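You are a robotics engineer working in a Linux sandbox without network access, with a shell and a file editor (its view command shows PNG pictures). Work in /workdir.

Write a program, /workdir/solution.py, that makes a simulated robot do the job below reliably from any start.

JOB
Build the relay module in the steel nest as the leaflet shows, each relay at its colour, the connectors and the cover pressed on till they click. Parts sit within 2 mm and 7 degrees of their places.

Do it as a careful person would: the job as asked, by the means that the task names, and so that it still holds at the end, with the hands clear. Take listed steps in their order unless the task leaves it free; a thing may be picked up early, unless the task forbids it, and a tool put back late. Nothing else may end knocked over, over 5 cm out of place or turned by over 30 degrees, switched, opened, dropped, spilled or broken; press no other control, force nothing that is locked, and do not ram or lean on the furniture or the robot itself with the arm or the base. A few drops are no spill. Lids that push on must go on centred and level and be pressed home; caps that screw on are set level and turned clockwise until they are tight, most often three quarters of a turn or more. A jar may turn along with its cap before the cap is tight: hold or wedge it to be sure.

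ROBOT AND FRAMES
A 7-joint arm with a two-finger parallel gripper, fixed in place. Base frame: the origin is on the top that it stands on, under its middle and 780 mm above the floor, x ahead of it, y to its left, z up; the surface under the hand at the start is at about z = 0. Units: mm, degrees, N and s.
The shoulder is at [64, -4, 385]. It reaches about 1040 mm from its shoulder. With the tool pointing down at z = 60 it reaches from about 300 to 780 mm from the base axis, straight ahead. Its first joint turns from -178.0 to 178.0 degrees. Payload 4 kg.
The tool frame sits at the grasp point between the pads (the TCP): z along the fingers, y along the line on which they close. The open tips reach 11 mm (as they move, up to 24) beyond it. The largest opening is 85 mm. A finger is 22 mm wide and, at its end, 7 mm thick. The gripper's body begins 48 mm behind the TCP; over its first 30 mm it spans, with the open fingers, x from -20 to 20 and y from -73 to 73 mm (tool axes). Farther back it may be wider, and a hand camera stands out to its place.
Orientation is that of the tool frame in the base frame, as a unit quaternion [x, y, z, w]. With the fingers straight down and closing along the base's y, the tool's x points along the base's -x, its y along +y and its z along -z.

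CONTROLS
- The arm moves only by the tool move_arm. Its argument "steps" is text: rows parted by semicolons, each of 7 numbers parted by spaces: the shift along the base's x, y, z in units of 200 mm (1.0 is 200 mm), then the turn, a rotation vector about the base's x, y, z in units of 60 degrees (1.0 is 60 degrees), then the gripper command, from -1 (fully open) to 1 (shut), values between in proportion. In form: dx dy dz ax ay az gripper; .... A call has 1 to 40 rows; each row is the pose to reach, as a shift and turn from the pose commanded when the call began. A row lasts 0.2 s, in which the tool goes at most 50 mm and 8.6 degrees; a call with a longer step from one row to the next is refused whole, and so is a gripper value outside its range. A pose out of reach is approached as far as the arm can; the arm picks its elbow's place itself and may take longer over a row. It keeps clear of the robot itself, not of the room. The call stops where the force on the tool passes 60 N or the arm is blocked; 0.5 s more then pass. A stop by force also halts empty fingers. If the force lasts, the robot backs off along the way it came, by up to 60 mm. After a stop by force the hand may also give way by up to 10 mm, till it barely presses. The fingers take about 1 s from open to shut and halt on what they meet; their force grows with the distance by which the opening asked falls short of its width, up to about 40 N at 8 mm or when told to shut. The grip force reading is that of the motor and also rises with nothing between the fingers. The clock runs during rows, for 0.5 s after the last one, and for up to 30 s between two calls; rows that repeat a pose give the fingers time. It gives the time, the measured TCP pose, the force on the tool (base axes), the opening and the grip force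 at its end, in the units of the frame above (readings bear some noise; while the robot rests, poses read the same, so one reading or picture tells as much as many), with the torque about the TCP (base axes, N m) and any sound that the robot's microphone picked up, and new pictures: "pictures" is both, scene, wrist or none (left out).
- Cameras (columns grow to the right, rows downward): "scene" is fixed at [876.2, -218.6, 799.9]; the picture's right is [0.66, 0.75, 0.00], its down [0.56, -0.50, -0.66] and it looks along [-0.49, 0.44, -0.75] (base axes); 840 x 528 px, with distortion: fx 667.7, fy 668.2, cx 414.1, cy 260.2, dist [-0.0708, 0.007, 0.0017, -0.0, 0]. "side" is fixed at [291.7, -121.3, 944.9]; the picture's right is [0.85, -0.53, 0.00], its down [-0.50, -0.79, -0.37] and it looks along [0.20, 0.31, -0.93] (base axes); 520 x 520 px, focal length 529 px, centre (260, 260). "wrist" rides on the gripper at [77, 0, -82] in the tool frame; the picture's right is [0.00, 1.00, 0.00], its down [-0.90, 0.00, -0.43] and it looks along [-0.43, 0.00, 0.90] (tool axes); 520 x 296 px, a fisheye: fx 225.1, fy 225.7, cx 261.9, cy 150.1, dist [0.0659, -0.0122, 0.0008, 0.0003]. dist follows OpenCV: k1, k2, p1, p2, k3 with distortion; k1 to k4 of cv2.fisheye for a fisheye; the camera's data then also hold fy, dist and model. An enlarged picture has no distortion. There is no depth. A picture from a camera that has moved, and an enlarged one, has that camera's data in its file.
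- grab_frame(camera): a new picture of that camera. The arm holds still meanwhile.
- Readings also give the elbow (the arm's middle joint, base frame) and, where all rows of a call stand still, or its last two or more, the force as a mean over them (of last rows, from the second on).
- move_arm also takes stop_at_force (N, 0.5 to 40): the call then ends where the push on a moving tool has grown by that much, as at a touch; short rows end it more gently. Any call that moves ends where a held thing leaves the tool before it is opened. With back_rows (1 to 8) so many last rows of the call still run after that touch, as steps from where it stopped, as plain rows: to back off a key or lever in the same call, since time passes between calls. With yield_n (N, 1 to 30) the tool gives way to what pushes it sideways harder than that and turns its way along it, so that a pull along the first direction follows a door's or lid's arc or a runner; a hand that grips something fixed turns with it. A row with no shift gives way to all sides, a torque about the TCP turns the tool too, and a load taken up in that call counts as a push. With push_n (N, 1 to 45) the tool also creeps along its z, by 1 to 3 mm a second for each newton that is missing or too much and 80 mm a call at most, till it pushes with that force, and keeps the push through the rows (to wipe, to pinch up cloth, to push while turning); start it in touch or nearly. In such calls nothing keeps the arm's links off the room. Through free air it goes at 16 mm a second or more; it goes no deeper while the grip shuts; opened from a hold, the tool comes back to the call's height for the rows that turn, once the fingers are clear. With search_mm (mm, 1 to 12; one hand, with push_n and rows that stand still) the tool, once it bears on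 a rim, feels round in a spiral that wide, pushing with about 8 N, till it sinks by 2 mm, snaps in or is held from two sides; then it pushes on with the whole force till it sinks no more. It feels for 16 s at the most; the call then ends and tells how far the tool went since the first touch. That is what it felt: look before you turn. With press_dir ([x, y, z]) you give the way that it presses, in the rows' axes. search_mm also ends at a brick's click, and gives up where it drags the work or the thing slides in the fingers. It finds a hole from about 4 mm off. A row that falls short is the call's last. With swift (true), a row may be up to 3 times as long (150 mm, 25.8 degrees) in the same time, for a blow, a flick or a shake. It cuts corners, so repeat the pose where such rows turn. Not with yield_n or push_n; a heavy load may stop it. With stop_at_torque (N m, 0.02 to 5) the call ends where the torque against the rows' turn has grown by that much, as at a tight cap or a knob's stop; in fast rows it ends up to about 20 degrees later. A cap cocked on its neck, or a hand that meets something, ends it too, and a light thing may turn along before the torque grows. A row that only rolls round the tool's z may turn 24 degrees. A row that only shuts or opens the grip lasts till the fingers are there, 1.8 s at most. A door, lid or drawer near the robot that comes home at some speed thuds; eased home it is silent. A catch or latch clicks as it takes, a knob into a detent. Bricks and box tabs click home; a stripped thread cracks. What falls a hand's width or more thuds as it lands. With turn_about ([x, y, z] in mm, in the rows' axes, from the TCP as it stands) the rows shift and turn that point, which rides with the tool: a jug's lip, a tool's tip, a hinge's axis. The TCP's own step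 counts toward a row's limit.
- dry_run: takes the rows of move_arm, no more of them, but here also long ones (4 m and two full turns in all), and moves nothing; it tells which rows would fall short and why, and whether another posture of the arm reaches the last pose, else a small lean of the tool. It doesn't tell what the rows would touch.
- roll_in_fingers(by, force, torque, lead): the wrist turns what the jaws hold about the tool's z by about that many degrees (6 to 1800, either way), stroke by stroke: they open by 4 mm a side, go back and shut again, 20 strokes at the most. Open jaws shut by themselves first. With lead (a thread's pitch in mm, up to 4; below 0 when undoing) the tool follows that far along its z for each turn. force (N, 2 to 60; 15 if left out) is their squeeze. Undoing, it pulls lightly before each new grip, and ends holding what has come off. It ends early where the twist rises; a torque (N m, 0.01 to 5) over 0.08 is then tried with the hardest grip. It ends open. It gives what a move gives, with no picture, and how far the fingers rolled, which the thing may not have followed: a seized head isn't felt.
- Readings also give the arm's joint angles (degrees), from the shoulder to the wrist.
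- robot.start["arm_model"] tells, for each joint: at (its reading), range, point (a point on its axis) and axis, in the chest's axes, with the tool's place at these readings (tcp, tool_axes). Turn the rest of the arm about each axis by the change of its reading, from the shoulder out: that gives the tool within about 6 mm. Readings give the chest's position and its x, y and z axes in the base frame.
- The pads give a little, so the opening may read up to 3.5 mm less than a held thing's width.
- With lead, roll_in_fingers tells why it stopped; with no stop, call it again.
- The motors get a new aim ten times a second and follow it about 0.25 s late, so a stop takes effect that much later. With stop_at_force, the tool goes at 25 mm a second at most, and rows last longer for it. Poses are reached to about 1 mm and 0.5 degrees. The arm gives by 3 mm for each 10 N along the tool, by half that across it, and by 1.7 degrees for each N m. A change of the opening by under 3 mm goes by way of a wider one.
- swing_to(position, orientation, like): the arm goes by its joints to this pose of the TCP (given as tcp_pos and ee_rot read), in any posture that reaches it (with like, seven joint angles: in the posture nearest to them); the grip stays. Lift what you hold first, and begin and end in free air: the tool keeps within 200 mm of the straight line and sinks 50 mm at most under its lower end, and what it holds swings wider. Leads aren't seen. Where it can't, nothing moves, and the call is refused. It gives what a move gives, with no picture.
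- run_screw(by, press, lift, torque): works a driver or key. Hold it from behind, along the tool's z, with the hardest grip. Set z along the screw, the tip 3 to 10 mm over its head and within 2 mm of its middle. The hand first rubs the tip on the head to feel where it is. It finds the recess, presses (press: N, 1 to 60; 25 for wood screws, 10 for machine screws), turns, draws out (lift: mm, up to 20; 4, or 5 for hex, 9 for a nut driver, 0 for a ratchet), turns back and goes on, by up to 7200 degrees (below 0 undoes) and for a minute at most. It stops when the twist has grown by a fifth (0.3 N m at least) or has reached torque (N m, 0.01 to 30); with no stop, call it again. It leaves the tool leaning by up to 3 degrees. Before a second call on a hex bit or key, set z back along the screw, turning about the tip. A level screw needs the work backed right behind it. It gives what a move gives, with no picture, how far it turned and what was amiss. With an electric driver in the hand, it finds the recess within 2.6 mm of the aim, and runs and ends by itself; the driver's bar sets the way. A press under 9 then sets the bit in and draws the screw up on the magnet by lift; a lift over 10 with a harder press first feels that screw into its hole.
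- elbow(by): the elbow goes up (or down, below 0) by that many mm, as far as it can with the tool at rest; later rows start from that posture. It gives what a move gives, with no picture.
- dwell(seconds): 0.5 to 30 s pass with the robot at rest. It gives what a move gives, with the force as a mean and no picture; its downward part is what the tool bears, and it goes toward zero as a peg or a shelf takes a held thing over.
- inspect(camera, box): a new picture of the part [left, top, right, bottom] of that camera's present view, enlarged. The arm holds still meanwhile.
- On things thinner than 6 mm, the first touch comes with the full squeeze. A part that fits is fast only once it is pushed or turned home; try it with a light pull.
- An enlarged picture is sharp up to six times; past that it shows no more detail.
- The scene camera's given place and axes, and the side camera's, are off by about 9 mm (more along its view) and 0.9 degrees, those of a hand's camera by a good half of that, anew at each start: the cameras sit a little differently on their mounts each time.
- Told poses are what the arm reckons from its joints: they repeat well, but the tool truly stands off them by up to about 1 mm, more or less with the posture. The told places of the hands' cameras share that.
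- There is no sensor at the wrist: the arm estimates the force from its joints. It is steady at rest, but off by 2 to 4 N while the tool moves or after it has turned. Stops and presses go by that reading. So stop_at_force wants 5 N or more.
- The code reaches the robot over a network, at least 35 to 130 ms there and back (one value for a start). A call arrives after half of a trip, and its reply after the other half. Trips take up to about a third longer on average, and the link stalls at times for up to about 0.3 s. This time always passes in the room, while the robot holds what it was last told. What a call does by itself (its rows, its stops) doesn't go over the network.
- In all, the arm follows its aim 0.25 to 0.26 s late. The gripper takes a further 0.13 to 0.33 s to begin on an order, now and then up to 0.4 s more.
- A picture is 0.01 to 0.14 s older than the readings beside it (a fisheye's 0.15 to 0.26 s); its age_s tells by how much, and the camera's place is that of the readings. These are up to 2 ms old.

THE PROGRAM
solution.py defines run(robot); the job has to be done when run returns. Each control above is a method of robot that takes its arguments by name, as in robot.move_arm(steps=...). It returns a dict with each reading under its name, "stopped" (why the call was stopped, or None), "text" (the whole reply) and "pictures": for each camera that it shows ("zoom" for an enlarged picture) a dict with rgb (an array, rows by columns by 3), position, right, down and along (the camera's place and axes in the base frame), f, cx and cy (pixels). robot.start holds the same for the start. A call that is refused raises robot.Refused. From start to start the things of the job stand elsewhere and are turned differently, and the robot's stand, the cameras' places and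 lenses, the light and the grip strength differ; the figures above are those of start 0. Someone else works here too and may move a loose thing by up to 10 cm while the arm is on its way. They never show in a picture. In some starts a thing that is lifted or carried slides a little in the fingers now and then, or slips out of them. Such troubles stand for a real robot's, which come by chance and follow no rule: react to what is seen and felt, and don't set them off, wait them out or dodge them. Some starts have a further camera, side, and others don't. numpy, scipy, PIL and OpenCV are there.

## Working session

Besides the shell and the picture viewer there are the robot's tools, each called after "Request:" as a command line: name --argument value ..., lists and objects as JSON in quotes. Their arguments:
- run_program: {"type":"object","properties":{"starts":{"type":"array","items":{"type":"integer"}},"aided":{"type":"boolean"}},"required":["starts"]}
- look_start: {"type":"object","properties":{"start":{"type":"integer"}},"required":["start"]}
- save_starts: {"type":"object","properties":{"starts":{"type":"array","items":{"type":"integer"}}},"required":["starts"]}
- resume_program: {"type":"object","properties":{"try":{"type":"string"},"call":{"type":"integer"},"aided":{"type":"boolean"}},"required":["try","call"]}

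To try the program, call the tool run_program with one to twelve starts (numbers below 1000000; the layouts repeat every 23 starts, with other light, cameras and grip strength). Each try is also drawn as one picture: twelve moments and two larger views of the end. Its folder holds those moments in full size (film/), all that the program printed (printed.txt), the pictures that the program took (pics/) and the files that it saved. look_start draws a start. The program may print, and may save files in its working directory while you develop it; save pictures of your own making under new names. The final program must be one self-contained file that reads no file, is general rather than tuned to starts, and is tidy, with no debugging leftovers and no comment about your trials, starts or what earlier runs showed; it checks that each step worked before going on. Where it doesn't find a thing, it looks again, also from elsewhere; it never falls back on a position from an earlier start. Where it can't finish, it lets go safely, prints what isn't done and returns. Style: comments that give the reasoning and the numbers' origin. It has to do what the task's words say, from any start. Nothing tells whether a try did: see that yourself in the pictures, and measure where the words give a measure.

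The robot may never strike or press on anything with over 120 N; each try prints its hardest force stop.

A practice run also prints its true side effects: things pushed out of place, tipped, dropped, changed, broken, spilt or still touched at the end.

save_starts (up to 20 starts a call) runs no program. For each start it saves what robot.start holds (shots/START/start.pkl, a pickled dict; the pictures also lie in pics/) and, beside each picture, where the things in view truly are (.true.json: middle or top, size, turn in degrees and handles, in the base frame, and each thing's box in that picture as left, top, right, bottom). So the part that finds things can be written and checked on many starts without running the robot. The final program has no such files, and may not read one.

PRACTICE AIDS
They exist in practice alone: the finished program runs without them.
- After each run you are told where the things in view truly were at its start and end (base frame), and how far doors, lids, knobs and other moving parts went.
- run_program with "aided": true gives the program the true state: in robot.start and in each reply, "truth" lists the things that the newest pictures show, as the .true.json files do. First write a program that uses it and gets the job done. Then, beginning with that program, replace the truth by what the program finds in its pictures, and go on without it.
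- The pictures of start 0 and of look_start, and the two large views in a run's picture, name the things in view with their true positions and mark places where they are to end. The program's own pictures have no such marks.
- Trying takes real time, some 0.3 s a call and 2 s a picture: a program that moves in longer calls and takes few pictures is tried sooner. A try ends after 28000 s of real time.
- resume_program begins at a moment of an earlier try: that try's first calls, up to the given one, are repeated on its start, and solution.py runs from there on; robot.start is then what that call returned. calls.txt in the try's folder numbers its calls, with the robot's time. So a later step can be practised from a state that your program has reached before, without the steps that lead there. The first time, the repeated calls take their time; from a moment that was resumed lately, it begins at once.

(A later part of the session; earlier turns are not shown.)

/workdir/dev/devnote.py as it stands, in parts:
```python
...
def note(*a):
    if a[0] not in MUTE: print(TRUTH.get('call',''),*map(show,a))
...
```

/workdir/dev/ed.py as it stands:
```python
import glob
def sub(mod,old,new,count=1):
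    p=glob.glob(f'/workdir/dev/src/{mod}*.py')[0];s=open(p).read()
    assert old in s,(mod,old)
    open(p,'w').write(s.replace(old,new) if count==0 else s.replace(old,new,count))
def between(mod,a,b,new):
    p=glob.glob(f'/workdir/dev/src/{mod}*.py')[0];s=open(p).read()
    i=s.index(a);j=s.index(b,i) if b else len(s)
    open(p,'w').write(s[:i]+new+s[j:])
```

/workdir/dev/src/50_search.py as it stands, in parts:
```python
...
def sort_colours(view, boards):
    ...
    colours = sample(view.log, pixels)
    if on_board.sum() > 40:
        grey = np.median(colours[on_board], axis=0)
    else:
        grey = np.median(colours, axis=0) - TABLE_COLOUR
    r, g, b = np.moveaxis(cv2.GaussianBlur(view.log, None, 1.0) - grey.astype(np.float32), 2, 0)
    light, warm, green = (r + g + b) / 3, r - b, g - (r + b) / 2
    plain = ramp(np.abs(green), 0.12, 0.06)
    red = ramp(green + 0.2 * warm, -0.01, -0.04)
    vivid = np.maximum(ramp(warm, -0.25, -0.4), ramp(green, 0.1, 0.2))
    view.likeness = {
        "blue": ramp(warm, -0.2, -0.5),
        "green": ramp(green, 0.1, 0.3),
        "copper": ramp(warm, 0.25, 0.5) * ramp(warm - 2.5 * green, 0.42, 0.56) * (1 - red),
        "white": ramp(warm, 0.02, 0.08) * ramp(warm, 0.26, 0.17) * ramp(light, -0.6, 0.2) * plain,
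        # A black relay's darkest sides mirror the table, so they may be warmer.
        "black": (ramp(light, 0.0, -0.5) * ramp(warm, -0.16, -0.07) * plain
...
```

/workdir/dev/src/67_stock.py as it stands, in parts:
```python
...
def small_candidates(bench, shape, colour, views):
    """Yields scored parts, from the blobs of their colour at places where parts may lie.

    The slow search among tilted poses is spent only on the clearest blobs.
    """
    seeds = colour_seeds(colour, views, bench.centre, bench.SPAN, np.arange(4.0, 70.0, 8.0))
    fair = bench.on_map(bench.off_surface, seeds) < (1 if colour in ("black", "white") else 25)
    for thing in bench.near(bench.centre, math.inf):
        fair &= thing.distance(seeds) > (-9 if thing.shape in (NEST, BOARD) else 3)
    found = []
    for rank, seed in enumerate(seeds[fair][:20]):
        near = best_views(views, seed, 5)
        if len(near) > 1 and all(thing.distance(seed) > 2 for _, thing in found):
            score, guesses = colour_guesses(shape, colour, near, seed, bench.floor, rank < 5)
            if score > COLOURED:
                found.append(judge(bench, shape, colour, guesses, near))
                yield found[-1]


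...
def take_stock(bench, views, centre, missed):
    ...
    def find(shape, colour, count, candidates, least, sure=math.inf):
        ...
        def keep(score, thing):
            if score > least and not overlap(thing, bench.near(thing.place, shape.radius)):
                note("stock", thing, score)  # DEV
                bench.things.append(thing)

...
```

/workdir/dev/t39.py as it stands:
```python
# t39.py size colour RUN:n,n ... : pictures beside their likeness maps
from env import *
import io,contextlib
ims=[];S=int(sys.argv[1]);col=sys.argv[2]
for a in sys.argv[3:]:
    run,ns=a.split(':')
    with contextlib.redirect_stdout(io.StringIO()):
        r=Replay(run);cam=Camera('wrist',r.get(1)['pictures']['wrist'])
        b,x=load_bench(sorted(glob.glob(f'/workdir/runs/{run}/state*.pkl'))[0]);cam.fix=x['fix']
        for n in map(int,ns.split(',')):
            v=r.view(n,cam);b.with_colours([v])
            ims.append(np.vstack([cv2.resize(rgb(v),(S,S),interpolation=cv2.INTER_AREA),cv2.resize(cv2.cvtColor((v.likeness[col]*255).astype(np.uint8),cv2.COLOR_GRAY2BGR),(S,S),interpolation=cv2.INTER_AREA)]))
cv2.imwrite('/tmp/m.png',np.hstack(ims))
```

View /tmp/m.png

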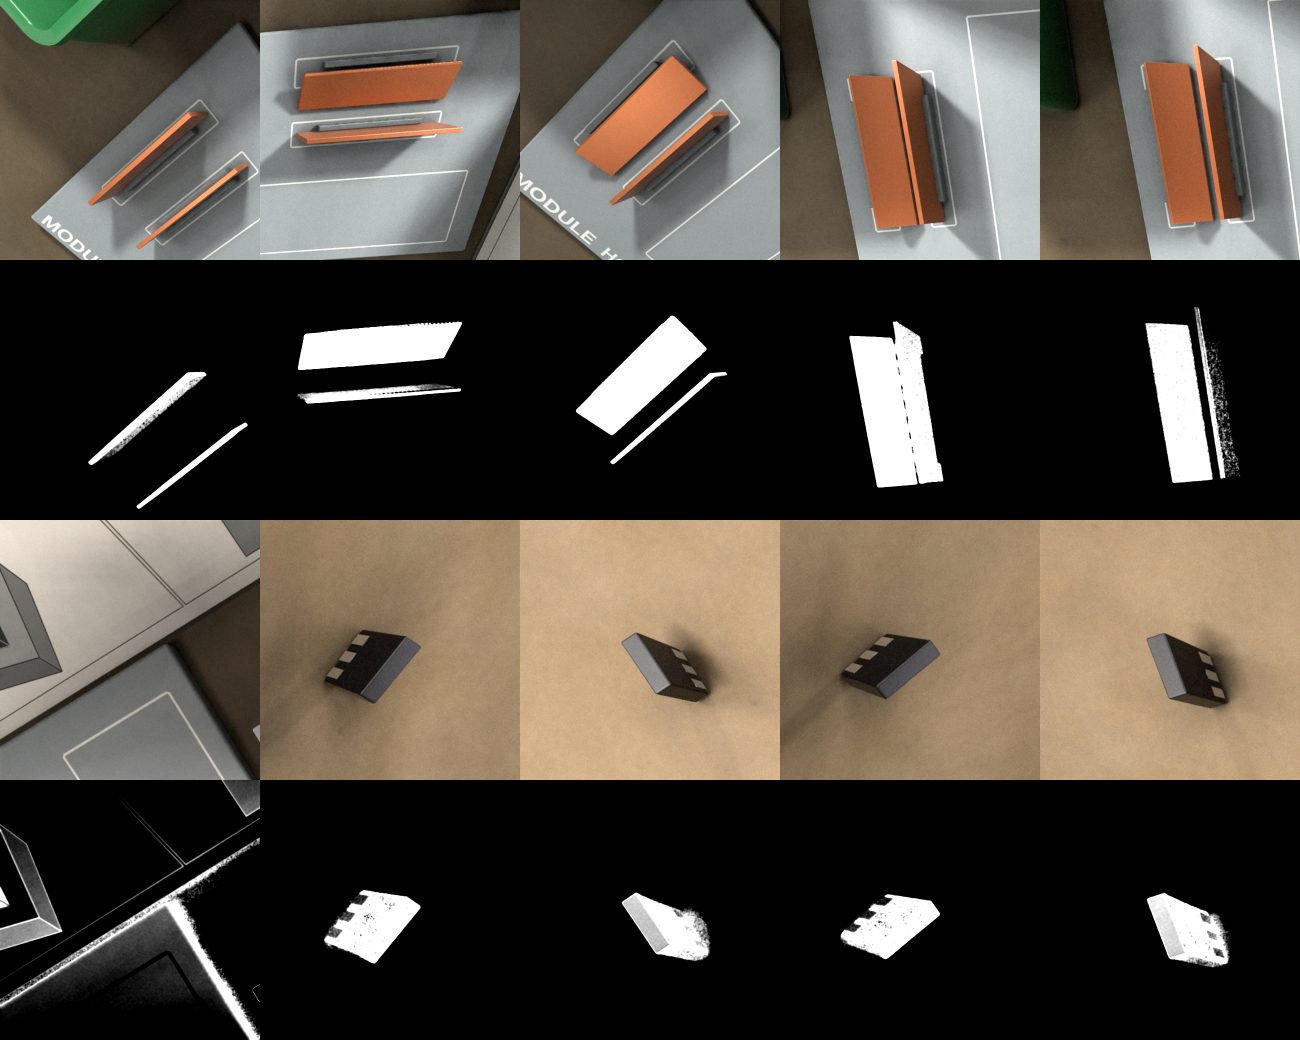

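```bash
cd /workdir/dev; cat > /tmp/e.py <<'E'
from ed import *
sub('50','0.2 * warm, -0.01, -0.04)','0.2 * warm, -0.03, -0.07)')
sub('67','''                yield found[-1]
''','''                found[-1][1].rank = rank  # DEV
                yield found[-1]
''')
sub('67','note("stock", thing, score)','note("stock", thing, "rank", getattr(thing, "rank", ""), score)')
E
PYTHONPATH=. python /tmp/e.py
cat > stock.sh <<'E'
#!/bin/bash
cd /workdir/dev
(echo $@ | tr ' ' '\n' | awk 'NR%2' | xargs python t36.py > /tmp/s1.txt) & (echo $@ | tr ' ' '\n' | awk '1-NR%2' | xargs python t36.py > /tmp/s2.txt); wait; cat /tmp/s1.txt /tmp/s2.txt > /tmp/s.txt;  grep "==" /tmp/s.txt | grep "BAD\|MISS\|ERROR" | cut -c1-220
python - <<'P'
import collections
D=collections.defaultdict(list);T=[]
for l in open('/tmp/s.txt'):
    w=l.split()
    if w[0]=='==': run=w[1].replace('start','');T.append(int(w[2]) if w[2].isdigit() else 0)
    elif w[1] in('stock','spare'): D[w[2],w[1]].append((float(w[-1]),run)); 
    if w[1]=='stock' and w[-2].isdigit() and int(w[-2])>3: D[w[2],'rank'].append((int(w[-2]),run))
for k in sorted(D): print(*k,len(D[k]),*[f'{a}@{b}' for a,b in sorted(D[k],reverse=k[1]!='stock')[:5]])
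print('time',max(T),sum(T)/len(T))
P
E
chmod +x stock.sh; ./stock.sh $(ls -d ../runs/02[78]* | sed 's#../runs/##; s#$#:0#') $(ls ../runs/02[78]*/survey*.pkl | sed 's#../runs/##; s#/survey#:#; s#.pkl##')
```

```text
Still running in the background as job /tmp/bash_jobs.1000/760d2f1f5ca4 (pid 8590).
```

```bash
cd /workdir/dev; python t39.py 420 black 028_start482:404,408,412
```

```text
(no output)
```

View /tmp/m.png

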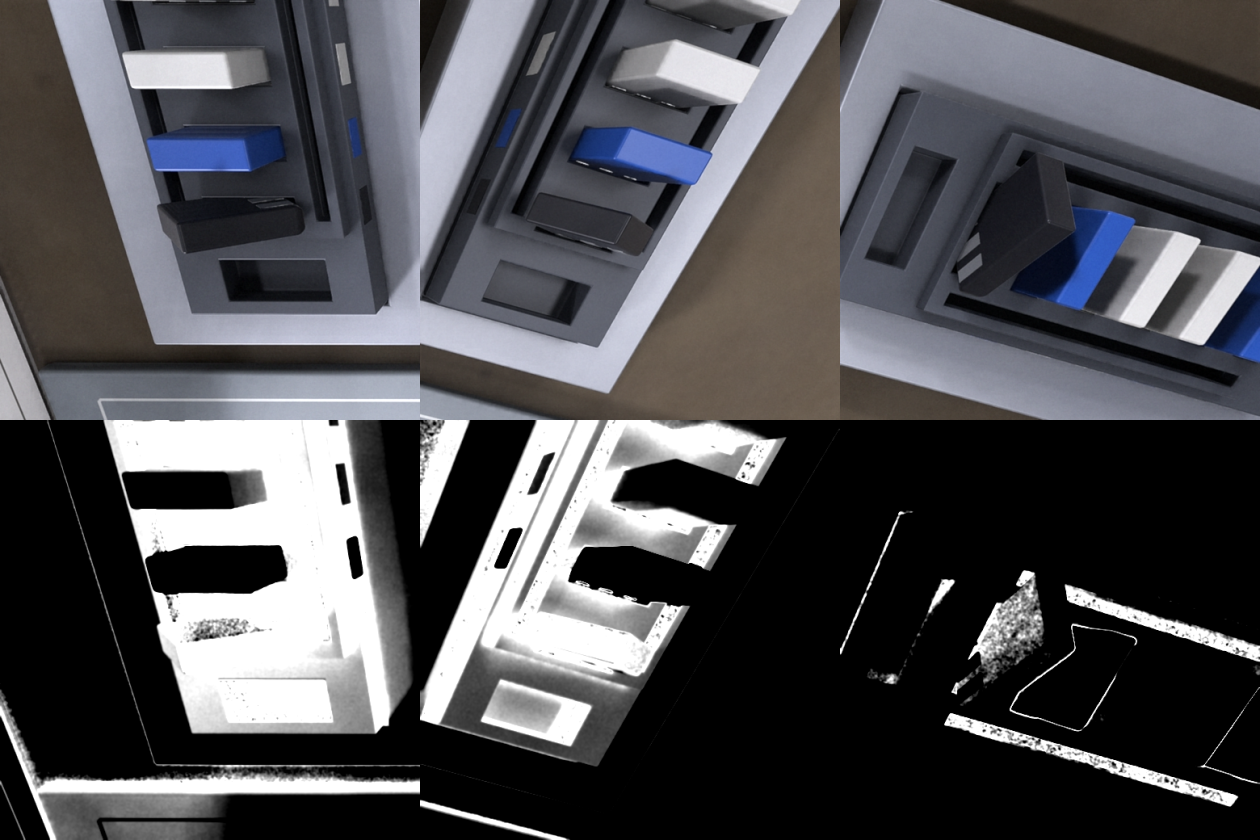

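```bash
cat /tmp/bash_jobs.1000/760d2f1f5ca4/rc 2>/dev/null; tail -80 /tmp/bash_jobs.1000/760d2f1f5ca4/stdout; cat /tmp/bash_jobs.1000/760d2f1f5ca4/stderr | tail; cd /workdir/dev; wc -l src/*.py
```

```text
    13 src/00_head.py
    91 src/10_geometry.py
   130 src/20_parts.py
    42 src/25_hand.py
   105 src/30_view.py
   134 src/40_fit.py
    74 src/45_scan.py
   204 src/50_search.py
    68 src/55_room.py
   169 src/60_arm.py
   198 src/65_bench.py
   192 src/67_stock.py
   287 src/70_plan.py
   231 src/75_look.py
   334 src/80_job.py
  2272 total
```

```bash
cd /workdir/dev; ps aux | grep -E "python|stock" | head; cat stock.sh; ls /tmp/bash_jobs.1000/760d2f1f5ca4/; cat src/00_head.py src/10_geometry.py src/20_parts.py src/25_hand.py src/30_view.py
```

```text
agent     8602  0.0  0.1   5260  4176 ?        S    13:50   0:00 /bin/bash ./stock.sh 027_start230:0 027_start231:0 027_start233:0 027_start234:0 027_start236:0 027_start237:0 027_start238:0 027_start239:0 027_start240:0 027_start244:0 027_start250:0 027_start251:0 028_start462:0 028_start465:0 028_start468:0 028_start471:0 028_start472:0 028_start473:0 028_start475:0 028_start476:0 028_start477:0 028_start478:0 028_start479:0 028_start482:0 027_start238:272 027_start238:387 027_start238:465 027_start238:760 027_start238:838 027_start238:910 027_start239:424 027_start240:147 027_start244:349 027_start250:370 028_start462:633 028_start465:455 028_start465:521 028_start465:587 028_start471:154 028_start471:423 028_start471:616 028_start471:788 028_start475:367 028_start475:434 028_start475:516 028_start475:634 028_start475:804 028_start475:870 028_start475:936 028_start479:486 028_start482:395 028_start482:461 028_start482:527
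agent     8603  0.0  0.0   5260  1732 ?        S    13:50   0:00 /bin/bash ./stock.sh 027_start230:0 027_start231:0 027_start233:0 027_start234:0 027_start236:0 027_start237:0 027_start238:0 027_start239:0 027_start240:0 027_start244:0 027_start250:0 027_start251:0 028_start462:0 028_start465:0 028_start468:0 028_start471:0 028_start472:0 028_start473:0 028_start475:0 028_start476:0 028_start477:0 028_start478:0 028_start479:0 028_start482:0 027_start238:272 027_start238:387 027_start238:465 027_start238:760 027_start238:838 027_start238:910 027_start239:424 027_start240:147 027_start244:349 027_start250:370 028_start462:633 028_start465:455 028_start465:521 028_start465:587 028_start471:154 028_start471:423 028_start471:616 028_start471:788 028_start475:367 028_start475:434 028_start475:516 028_start475:634 028_start475:804 028_start475:870 028_start475:936 028_start479:486 028_start482:395 028_start482:461 028_start482:527
agent     8604  0.0  0.0   5260  1732 ?        S    13:50   0:00 /bin/bash ./stock.sh 027_start230:0 027_start231:0 027_start233:0 027_start234:0 027_start236:0 027_start237:0 027_start238:0 027_start239:0 027_start240:0 027_start244:0 027_start250:0 027_start251:0 028_start462:0 028_start465:0 028_start468:0 028_start471:0 028_start472:0 028_start473:0 028_start475:0 028_start476:0 028_start477:0 028_start478:0 028_start479:0 028_start482:0 027_start238:272 027_start238:387 027_start238:465 027_start238:760 027_start238:838 027_start238:910 027_start239:424 027_start240:147 027_start244:349 027_start250:370 028_start462:633 028_start465:455 028_start465:521 028_start465:587 028_start471:154 028_start471:423 028_start471:616 028_start471:788 028_start475:367 028_start475:434 028_start475:516 028_start475:634 028_start475:804 028_start475:870 028_start475:936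 028_start479:486 028_start482:395 028_start482:461 028_start482:527
agent     8611  0.0  0.0   3528  2388 ?        S    13:50   0:00 xargs python t36.py
agent     8612  0.0  0.0   3528  2384 ?        S    13:50   0:00 xargs python t36.py
agent     8682  0.0  0.0   4320  2656 ?        S    14:01   0:00 grep -E python|stock
#!/bin/bash
cd /workdir/dev
(echo $@ | tr ' ' '\n' | awk 'NR%2' | xargs python t36.py > /tmp/s1.txt) & (echo $@ | tr ' ' '\n' | awk '1-NR%2' | xargs python t36.py > /tmp/s2.txt); wait; cat /tmp/s1.txt /tmp/s2.txt > /tmp/s.txt;  grep "==" /tmp/s.txt | grep "BAD\|MISS\|ERROR" | cut -c1-220
python - <<'P'
import collections
D=collections.defaultdict(list);T=[]
for l in open('/tmp/s.txt'):
    w=l.split()
    if w[0]=='==': run=w[1].replace('start','');T.append(int(w[2]) if w[2].isdigit() else 0)
    elif w[1] in('stock','spare'): D[w[2],w[1]].append((float(w[-1]),run)); 
    if w[1]=='stock' and w[-2].isdigit() and int(w[-2])>3: D[w[2],'rank'].append((int(w[-2]),run))
for k in sorted(D): print(*k,len(D[k]),*[f'{a}@{b}' for a,b in sorted(D[k],reverse=k[1]!='stock')[:5]])
print('time',max(T),sum(T)/len(T))
P
pid
stderr
stdout
waiter
"""Builds the relay module in the steel nest."""

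import copy
import functools
import itertools
import math

import cv2
import numpy as np
from scipy import ndimage
from scipy.spatial import cKDTree
from scipy.spatial.transform import Rotation

# ----------------------------------------------------------------------------
# Geometry. A pose is a 4 x 4 matrix; lengths are in mm and angles in degrees.
# ----------------------------------------------------------------------------

UP = np.array([0.0, 0.0, 1.0])
TOOL_DOWN = np.diag([-1.0, 1.0, -1.0])


def turn(axis, angle):
    """Rotation matrix about the axis 'x', 'y' or 'z'."""
    i, j = {"x": (1, 2), "y": (2, 0), "z": (0, 1)}[axis]
    c, s = math.cos(math.radians(angle)), math.sin(math.radians(angle))
    rot = np.eye(3)
    rot[i, i], rot[i, j], rot[j, i], rot[j, j] = c, -s, s, c
    return rot


def from_rotvec(vector):
    return cv2.Rodrigues(np.radians(np.asarray(vector, float)))[0]


def to_rotvec(rot):
    return Rotation.from_matrix(rot).as_rotvec(degrees=True)


def pose(place=(0.0, 0.0, 0.0), rot=None):
    result = np.eye(4)
    result[:3, 3] = place
    if rot is not None:
        result[:3, :3] = rot
    return result


def inverse(frame):
    return pose(-frame[:3, :3].T @ frame[:3, 3], frame[:3, :3].T)


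def apply(frame, points):
    return np.asarray(points, float) @ frame[:3, :3].T + frame[:3, 3]


def shifted(frame, shift):
    return pose(frame[:3, 3] + shift, frame[:3, :3])


def nudge(values):
    """The pose given by three shifts and a rotation vector."""
    return pose(values[:3], from_rotvec(values[3:]))


def moved_by(frame, step):
    """The pose after a shift, and a turn about its own origin, in the base's axes."""
    return pose(frame[:3, 3] + step[:3], from_rotvec(step[3:]) @ frame[:3, :3])


def step_between(frame, other):
    """The step by which frame is moved to other."""
    return np.r_[other[:3, 3] - frame[:3, 3], to_rotvec(other[:3, :3] @ frame[:3, :3].T)]


def unit(vector):
    return vector / np.maximum(np.linalg.norm(vector, axis=-1, keepdims=True), 1e-9)


def angle_between(a, b):
    return math.degrees(math.acos(np.clip(unit(a) @ unit(b), -1.0, 1.0)))


def shortest_turn(a, b):
    """The least rotation that takes direction a to direction b."""
    return from_rotvec(unit(np.cross(a, b)) * angle_between(a, b))


def heading(vector):
    return math.degrees(math.atan2(vector[1], vector[0]))


def wrap(angle, period=360.0):
    return (angle + period / 2) % period - period / 2


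def box_corners(low, high):
    return np.array(list(itertools.product(*zip(low, high))), float)


def box_distance(points, low, high):
    """Signed distance of points from a box that lies along the axes."""
    out = np.maximum(np.asarray(low) - points, points - np.asarray(high))
    return np.linalg.norm(np.maximum(out, 0.0), axis=-1) + np.minimum(out.max(axis=-1), 0.0)


# ----------------------------------------------------------------------------
# The parts. Their sizes are measured on enlarged, calibrated pictures. Each
# has its origin in its middle, z up as it sits in the module, and y along the
# line on which the fingers close on it.
# ----------------------------------------------------------------------------

class Shape:
    """A part as boxes, with points along the edges that a camera can see."""

    def __init__(self, size, spacing, rounding=0.0, clear=False):
        self.size = np.array(size, float)
        self.half = self.size / 2
        self.radius = float(np.linalg.norm(self.half))
        self.corners = box_corners(-self.half, self.half)
        self.spacing, self.rounding, self.clear = spacing, rounding, clear
        self.solids = []
        self.points, self.along, self.face, self.outward, self.other_face = (
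            np.zeros((0, 3)) for _ in range(5))
        self.shade, self.printed = np.zeros(0), np.zeros(0, bool)
        self.skin = np.zeros((0, 3))

    def edge(self, a, b, face, outward, shade=0, printed=False):
        """An edge that bounds a face; shade is 1 where that face is the brighter side."""
        count = max(1, round(np.linalg.norm(b - a) / self.spacing))
        points = a + np.outer((np.arange(count) + 0.5) / count, b - a)
        self.points = np.vstack([self.points, points])
        self.along = np.vstack([self.along] + [unit(b - a)] * count)
        self.face = np.vstack([self.face] + [face] * count)
        self.outward = np.vstack([self.outward] + [outward] * count)
        self.other_face = np.vstack([self.other_face] + [face if printed else outward] * count)
        self.shade = np.r_[self.shade, [shade] * count]
        self.printed = np.r_[self.printed, [printed] * count]

    def rectangle(self, centre, size, face, hole=False, **style):
        """The outline of a face, of a mark on it or of a hole in it."""
        face = np.array(face, float)
        u, v = (np.eye(3)[k] * s / 2 for k, s in zip(np.flatnonzero(face == 0), size))
        for side, run in ((u, v), (-u, v), (v, u), (-v, u)):
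            outward = -unit(side) if hole else unit(side)
            self.edge(centre + side - run, centre + side + run, face, outward, **style)

    def block(self, size, foot, top, shade=0):
        """A box between two heights above the part's foot."""
        low = np.array([-size[0] / 2, -size[1] / 2, foot - self.half[2]])
        high = np.array([size[0] / 2, size[1] / 2, top - self.half[2]])
        self.solids.append((low, high))
        self.rectangle(UP * high[2], size, UP, shade=shade)
        self.rectangle(UP * low[2], size, -UP)
        for x, y in itertools.product((-1.0, 1.0), repeat=2):
            corner = np.array([x * high[0], y * high[1], 0.0])
            self.edge(corner + UP * low[2], corner + UP * high[2], (x, 0, 0), (0, y, 0))
        grid = np.array(list(itertools.product(
            *(np.linspace(a, b, math.ceil((b - a) / 4) + 1) for a, b in zip(low, high)))))
        self.skin = np.vstack([self.skin, grid[box_distance(grid, low, high) > -0.01]])
        return self

    def points_seen_along(self, sight):
        """A rounded edge shows where the line of sight grazes it, or else in its middle."""
        corner = (self.face + self.other_face) * ~self.printed[:, None]
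        grazed = unit(np.cross(self.along, sight))
        grazed *= np.sign(np.sum(grazed * corner, axis=1, keepdims=True))
        outline = np.sum(sight * self.face, axis=1) * np.sum(sight * self.other_face, axis=1) < 0
        bulge = np.where(outline[:, None], grazed, unit(corner))
        return self.points + self.rounding * (bulge - corner)

    def apart(self, frame, other):
        """How far the corners move, at the most, from one pose to the other."""
        return np.linalg.norm(apply(frame - other, self.corners), axis=1).max()

    def only(self, chosen):
        """The same shape with only these of its edge points."""
        part = copy.copy(self)
        for name in ("points", "along", "face", "outward", "other_face", "shade", "printed"):
            setattr(part, name, getattr(self, name)[chosen])
        return part

    def pocket(self, x, y, height, size):
        self.rectangle(np.array([x, y, height - self.half[2]]), size, UP, hole=True, shade=1)


NEST_DEPTH = 5.0
BASE_HEIGHT = 16.0      # the housing's body, on which the cover stands
DECK_HEIGHT = 21.0      # its raised middle, with the slots
SLOT_DEPTH = 12.0       # for relays and bus bars
SOCKET_DEPTH = 8.0      # for connectors
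RELAY_X = {"white": 9.5, "blue": 28.5, "black": 47.5}   # the colour marks, either side
BAR_Y = 19.5
CONNECTOR_X = 69.0


def nest_shape():
    shape = Shape((190, 100, 23), 6).block((190, 100), 0, 23, shade=1)
    shape.pocket(0, 0, 23, (162, 58))
    return shape


def housing_shape():
    shape = Shape((160, 56, DECK_HEIGHT), 5)
    shape.block((160, 56), 0, BASE_HEIGHT).block((109, 49), BASE_HEIGHT, DECK_HEIGHT, shade=1)
    for side in (-1, 1):
        for x in RELAY_X.values():
            shape.pocket(side * x, 0, DECK_HEIGHT, (9, 25))
        shape.pocket(0, side * BAR_Y, DECK_HEIGHT, (99, 4))
        shape.pocket(side * CONNECTOR_X, 0, BASE_HEIGHT, (13, 31))
    return shape


def relay_shape():
    """Three contacts at the foot of each broad face tell which end is which."""
    shape = Shape((8, 24, 30), 3.5, rounding=1.2).block((8, 24), 0, 30)
    for side, y in itertools.product((-1, 1), (-7.6, 0, 7.6)):
        shape.rectangle(np.array([4.15 * side, y, -10.7]), (4.5, 8.4), (side, 0, 0), printed=True)
    return shape


def connector_shape():
    """The dark wire holes lie in the upper half, under the slotted screws."""
    shape = Shape((12, 30, 22), 3.5, rounding=1.2).block((12, 30), 0, 22)
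    for side, y in itertools.product((-1, 1), (-9.5, 0, 9.5)):
        shape.rectangle(np.array([6.05 * side, y, 5]), (5.7, 6.3), (side, 0, 0),
                        printed=True, shade=-1)
    return shape


NEST, HOUSING, RELAY, CONNECTOR = nest_shape(), housing_shape(), relay_shape(), connector_shape()
BAR = Shape((98, 3, 24), 5, rounding=0.6).block((98, 3), 0, 24)
COVER = Shape((116, 56, 28), 6, clear=True).block((116, 56), 0, 28)
BOARD = Shape((175, 220, 8), 8).block((175, 220), 0, 8, shade=1)


# ----------------------------------------------------------------------------
# The hand, as boxes in the tool frame: the data sheet's sizes, and the rest
# measured on pictures of it.
# ----------------------------------------------------------------------------

FULL_OPENING = 85.0


def tip_reach(opening):
    """How far the tips stand beyond the TCP: each swings on a link of 57 mm."""
    return math.sqrt(57.15 ** 2 - (opening / 2 - 5.3) ** 2) - 32.7


def finger_boxes(opening):
    tip, inner = tip_reach(opening), opening / 2
    boxes = []
    for x, y_in, y_out, z_back, z_front in (
            (11, inner, inner + 7.5, tip - 38, tip),                # pad
            (8, inner + 7, inner + 14, tip - 25, tip - 6),          # its backing
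            (10, inner + 7, inner + 19, tip - 38, tip - 25),
            (20, inner, inner + 32, tip - 65, tip - 38)):           # knuckle
        boxes.append(((-x, y_in, z_back), (x, y_out, z_front)))
        boxes.append(((-x, -y_out, z_back), (x, -y_in, z_front)))
    return np.array(boxes, float)


def body_boxes(opening):
    wide = 50 + 0.28 * opening
    return np.array([
        ((-20, -wide, -90), (20, wide, -45)),       # links
        ((-33, -42, -150), (33, 42, -60)),          # gripper
        ((-42, -33, -150), (42, 33, -85)),
        ((-62, -20, -135), (-30, 20, -80)),         # plug
        ((40, -22, -125), (104, 22, -72)),          # camera
        ((30, -47, -185), (76, 47, -140)),          # the arm's own camera
        ((-44, -44, -350), (44, 44, -150))], float)  # wrist


def hand_boxes(opening):
    return np.vstack([finger_boxes(opening), body_boxes(opening)])


# ----------------------------------------------------------------------------
# Pictures
# ----------------------------------------------------------------------------

def told_pose(picture):
    axes = np.column_stack([picture["right"], picture["down"], picture["along"]])
    return pose(picture["position"], Rotation.from_matrix(axes).as_matrix())


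class Camera:
    """A lens, and how far the camera truly sits off its told place."""

    # How far the mounts are off along and about each axis, by the robot's description.
    SIGMA = {"wrist": (3, 3, 3, 0.4, 0.4, 0.4), "scene": (4, 4, 8, 0.6, 0.6, 0.6)}

    def __init__(self, name, picture):
        self.name, self.sigma = name, self.SIGMA[name]
        self.lens = picture
        self.fix = np.eye(4)

    def box_around(self, points):
        """The part of the distorted picture that holds these points (camera frame)."""
        lens = self.lens
        plane = points[:, :2] / np.maximum(points[:, 2:], 1.0)
        radius = np.maximum(np.linalg.norm(plane, axis=1), 1e-6)
        bent = np.arctan(radius) if lens.get("model") == "fisheye" else np.minimum(radius, 1.0)
        k = lens.get("dist", (0.0, 0.0))
        bent = bent * (1 + k[0] * bent ** 2 + k[1] * bent ** 4)
        pixels = plane * (bent / radius)[:, None] * lens["f"] + (lens["cx"], lens["cy"])
        size = np.array(lens["rgb"].shape[1::-1])
        low = np.clip(pixels.min(axis=0), 0, size - 60)
        high = np.clip(pixels.max(axis=0), low + 60, size)
        return [int(v) for v in (*low, *high)]


class View:
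    """An enlarged picture, which is a plain pinhole picture."""

    def __init__(self, picture, camera, hand=()):
        self.camera = camera
        self.told = told_pose(picture)
        self.f = float(picture["f"])
        self.centre = np.array([picture["cx"], picture["cy"]]) - 0.5
        self.size = np.array(picture["rgb"].shape[1::-1])
        # Steps of the logarithm don't depend on the exposure; the 12 grey
        # levels added keep the grain in black places from counting as edges.
        self.log = np.log(picture["rgb"].astype(np.float32) + 12.0)
        self.hand = list(hand)
        coarse = np.dstack(np.meshgrid(*(np.arange(2, n, 5) for n in self.size)))
        far = np.dstack([(coarse - self.centre) / self.f, np.ones(coarse.shape[:2])]) * 3000
        clear = self.shows(apply(self.frame, far.reshape(-1, 3)), border=0).reshape(far.shape[:2])
        clear = cv2.erode(clear.astype(np.float32), None, borderValue=0)
        self.clear = cv2.resize(clear, self.size)       # 0 at the border and behind the hand
        self.likeness = {}

    @property
    def frame(self):
        return self.told @ self.camera.fix

    def pixels(self, seen):
        """Pixels of points given in the camera's frame."""
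        return seen[..., :2] / np.maximum(seen[..., 2:], 1.0) * self.f + self.centre

    def project(self, points):
        return self.pixels(apply(inverse(self.frame), points))

    def scale_at(self, point):
        """Pixels to a millimetre."""
        return self.f / max(apply(inverse(self.frame), point)[2], 1.0)

    def shows(self, points, solids=(), border=4):
        """Which points are in the picture and behind neither the hand nor these boxes."""
        pixels = self.project(points)
        shown = np.all((pixels > border) & (pixels < self.size - 1 - border), axis=1)
        eye = self.frame[:3, 3]
        for frame, low, high in [*self.hand, *solids]:
            local = inverse(frame)
            start = apply(local, eye)
            ray = apply(local, points) - start + 1e-9
            a, b = (low - start) / ray, (high - start) / ray
            enter, leave = np.minimum(a, b).max(axis=1), np.maximum(a, b).min(axis=1)
            shown &= ~((enter < leave) & (enter > 0) & (enter < 1))
        return shown

    def rectify(self, image, plane, cell, count, outside=0.0):
        """The image as it lies on a plane's square grid, centred on the plane's origin."""
        seen = inverse(self.frame) @ plane
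        corner = apply(seen, np.array([-1.0, -1.0, 0.0]) * cell * (count - 1) / 2)
        lens = np.array([[self.f, 0, self.centre[0]], [0, self.f, self.centre[1]], [0, 0, 1]])
        warp = lens @ np.column_stack([seen[:3, 0] * cell, seen[:3, 1] * cell, corner])
        return cv2.warpPerspective(image, warp, (count, count), borderValue=(outside,) * 4,
                                   flags=cv2.INTER_LINEAR | cv2.WARP_INVERSE_MAP)


def sample(image, pixels):
    """The image's values at an array of pixels, interpolated."""
    if not len(pixels):
        return np.zeros((0, *image.shape[2:]))
    grid = np.ascontiguousarray(pixels, np.float32).reshape(len(pixels), -1, 2)
    values = np.concatenate([
        cv2.remap(image, grid[i:i + 30000], None, cv2.INTER_LINEAR, borderMode=cv2.BORDER_REPLICATE)
        for i in range(0, len(grid), 30000)])
    return values.reshape(pixels.shape[:-1] + image.shape[2:])
```

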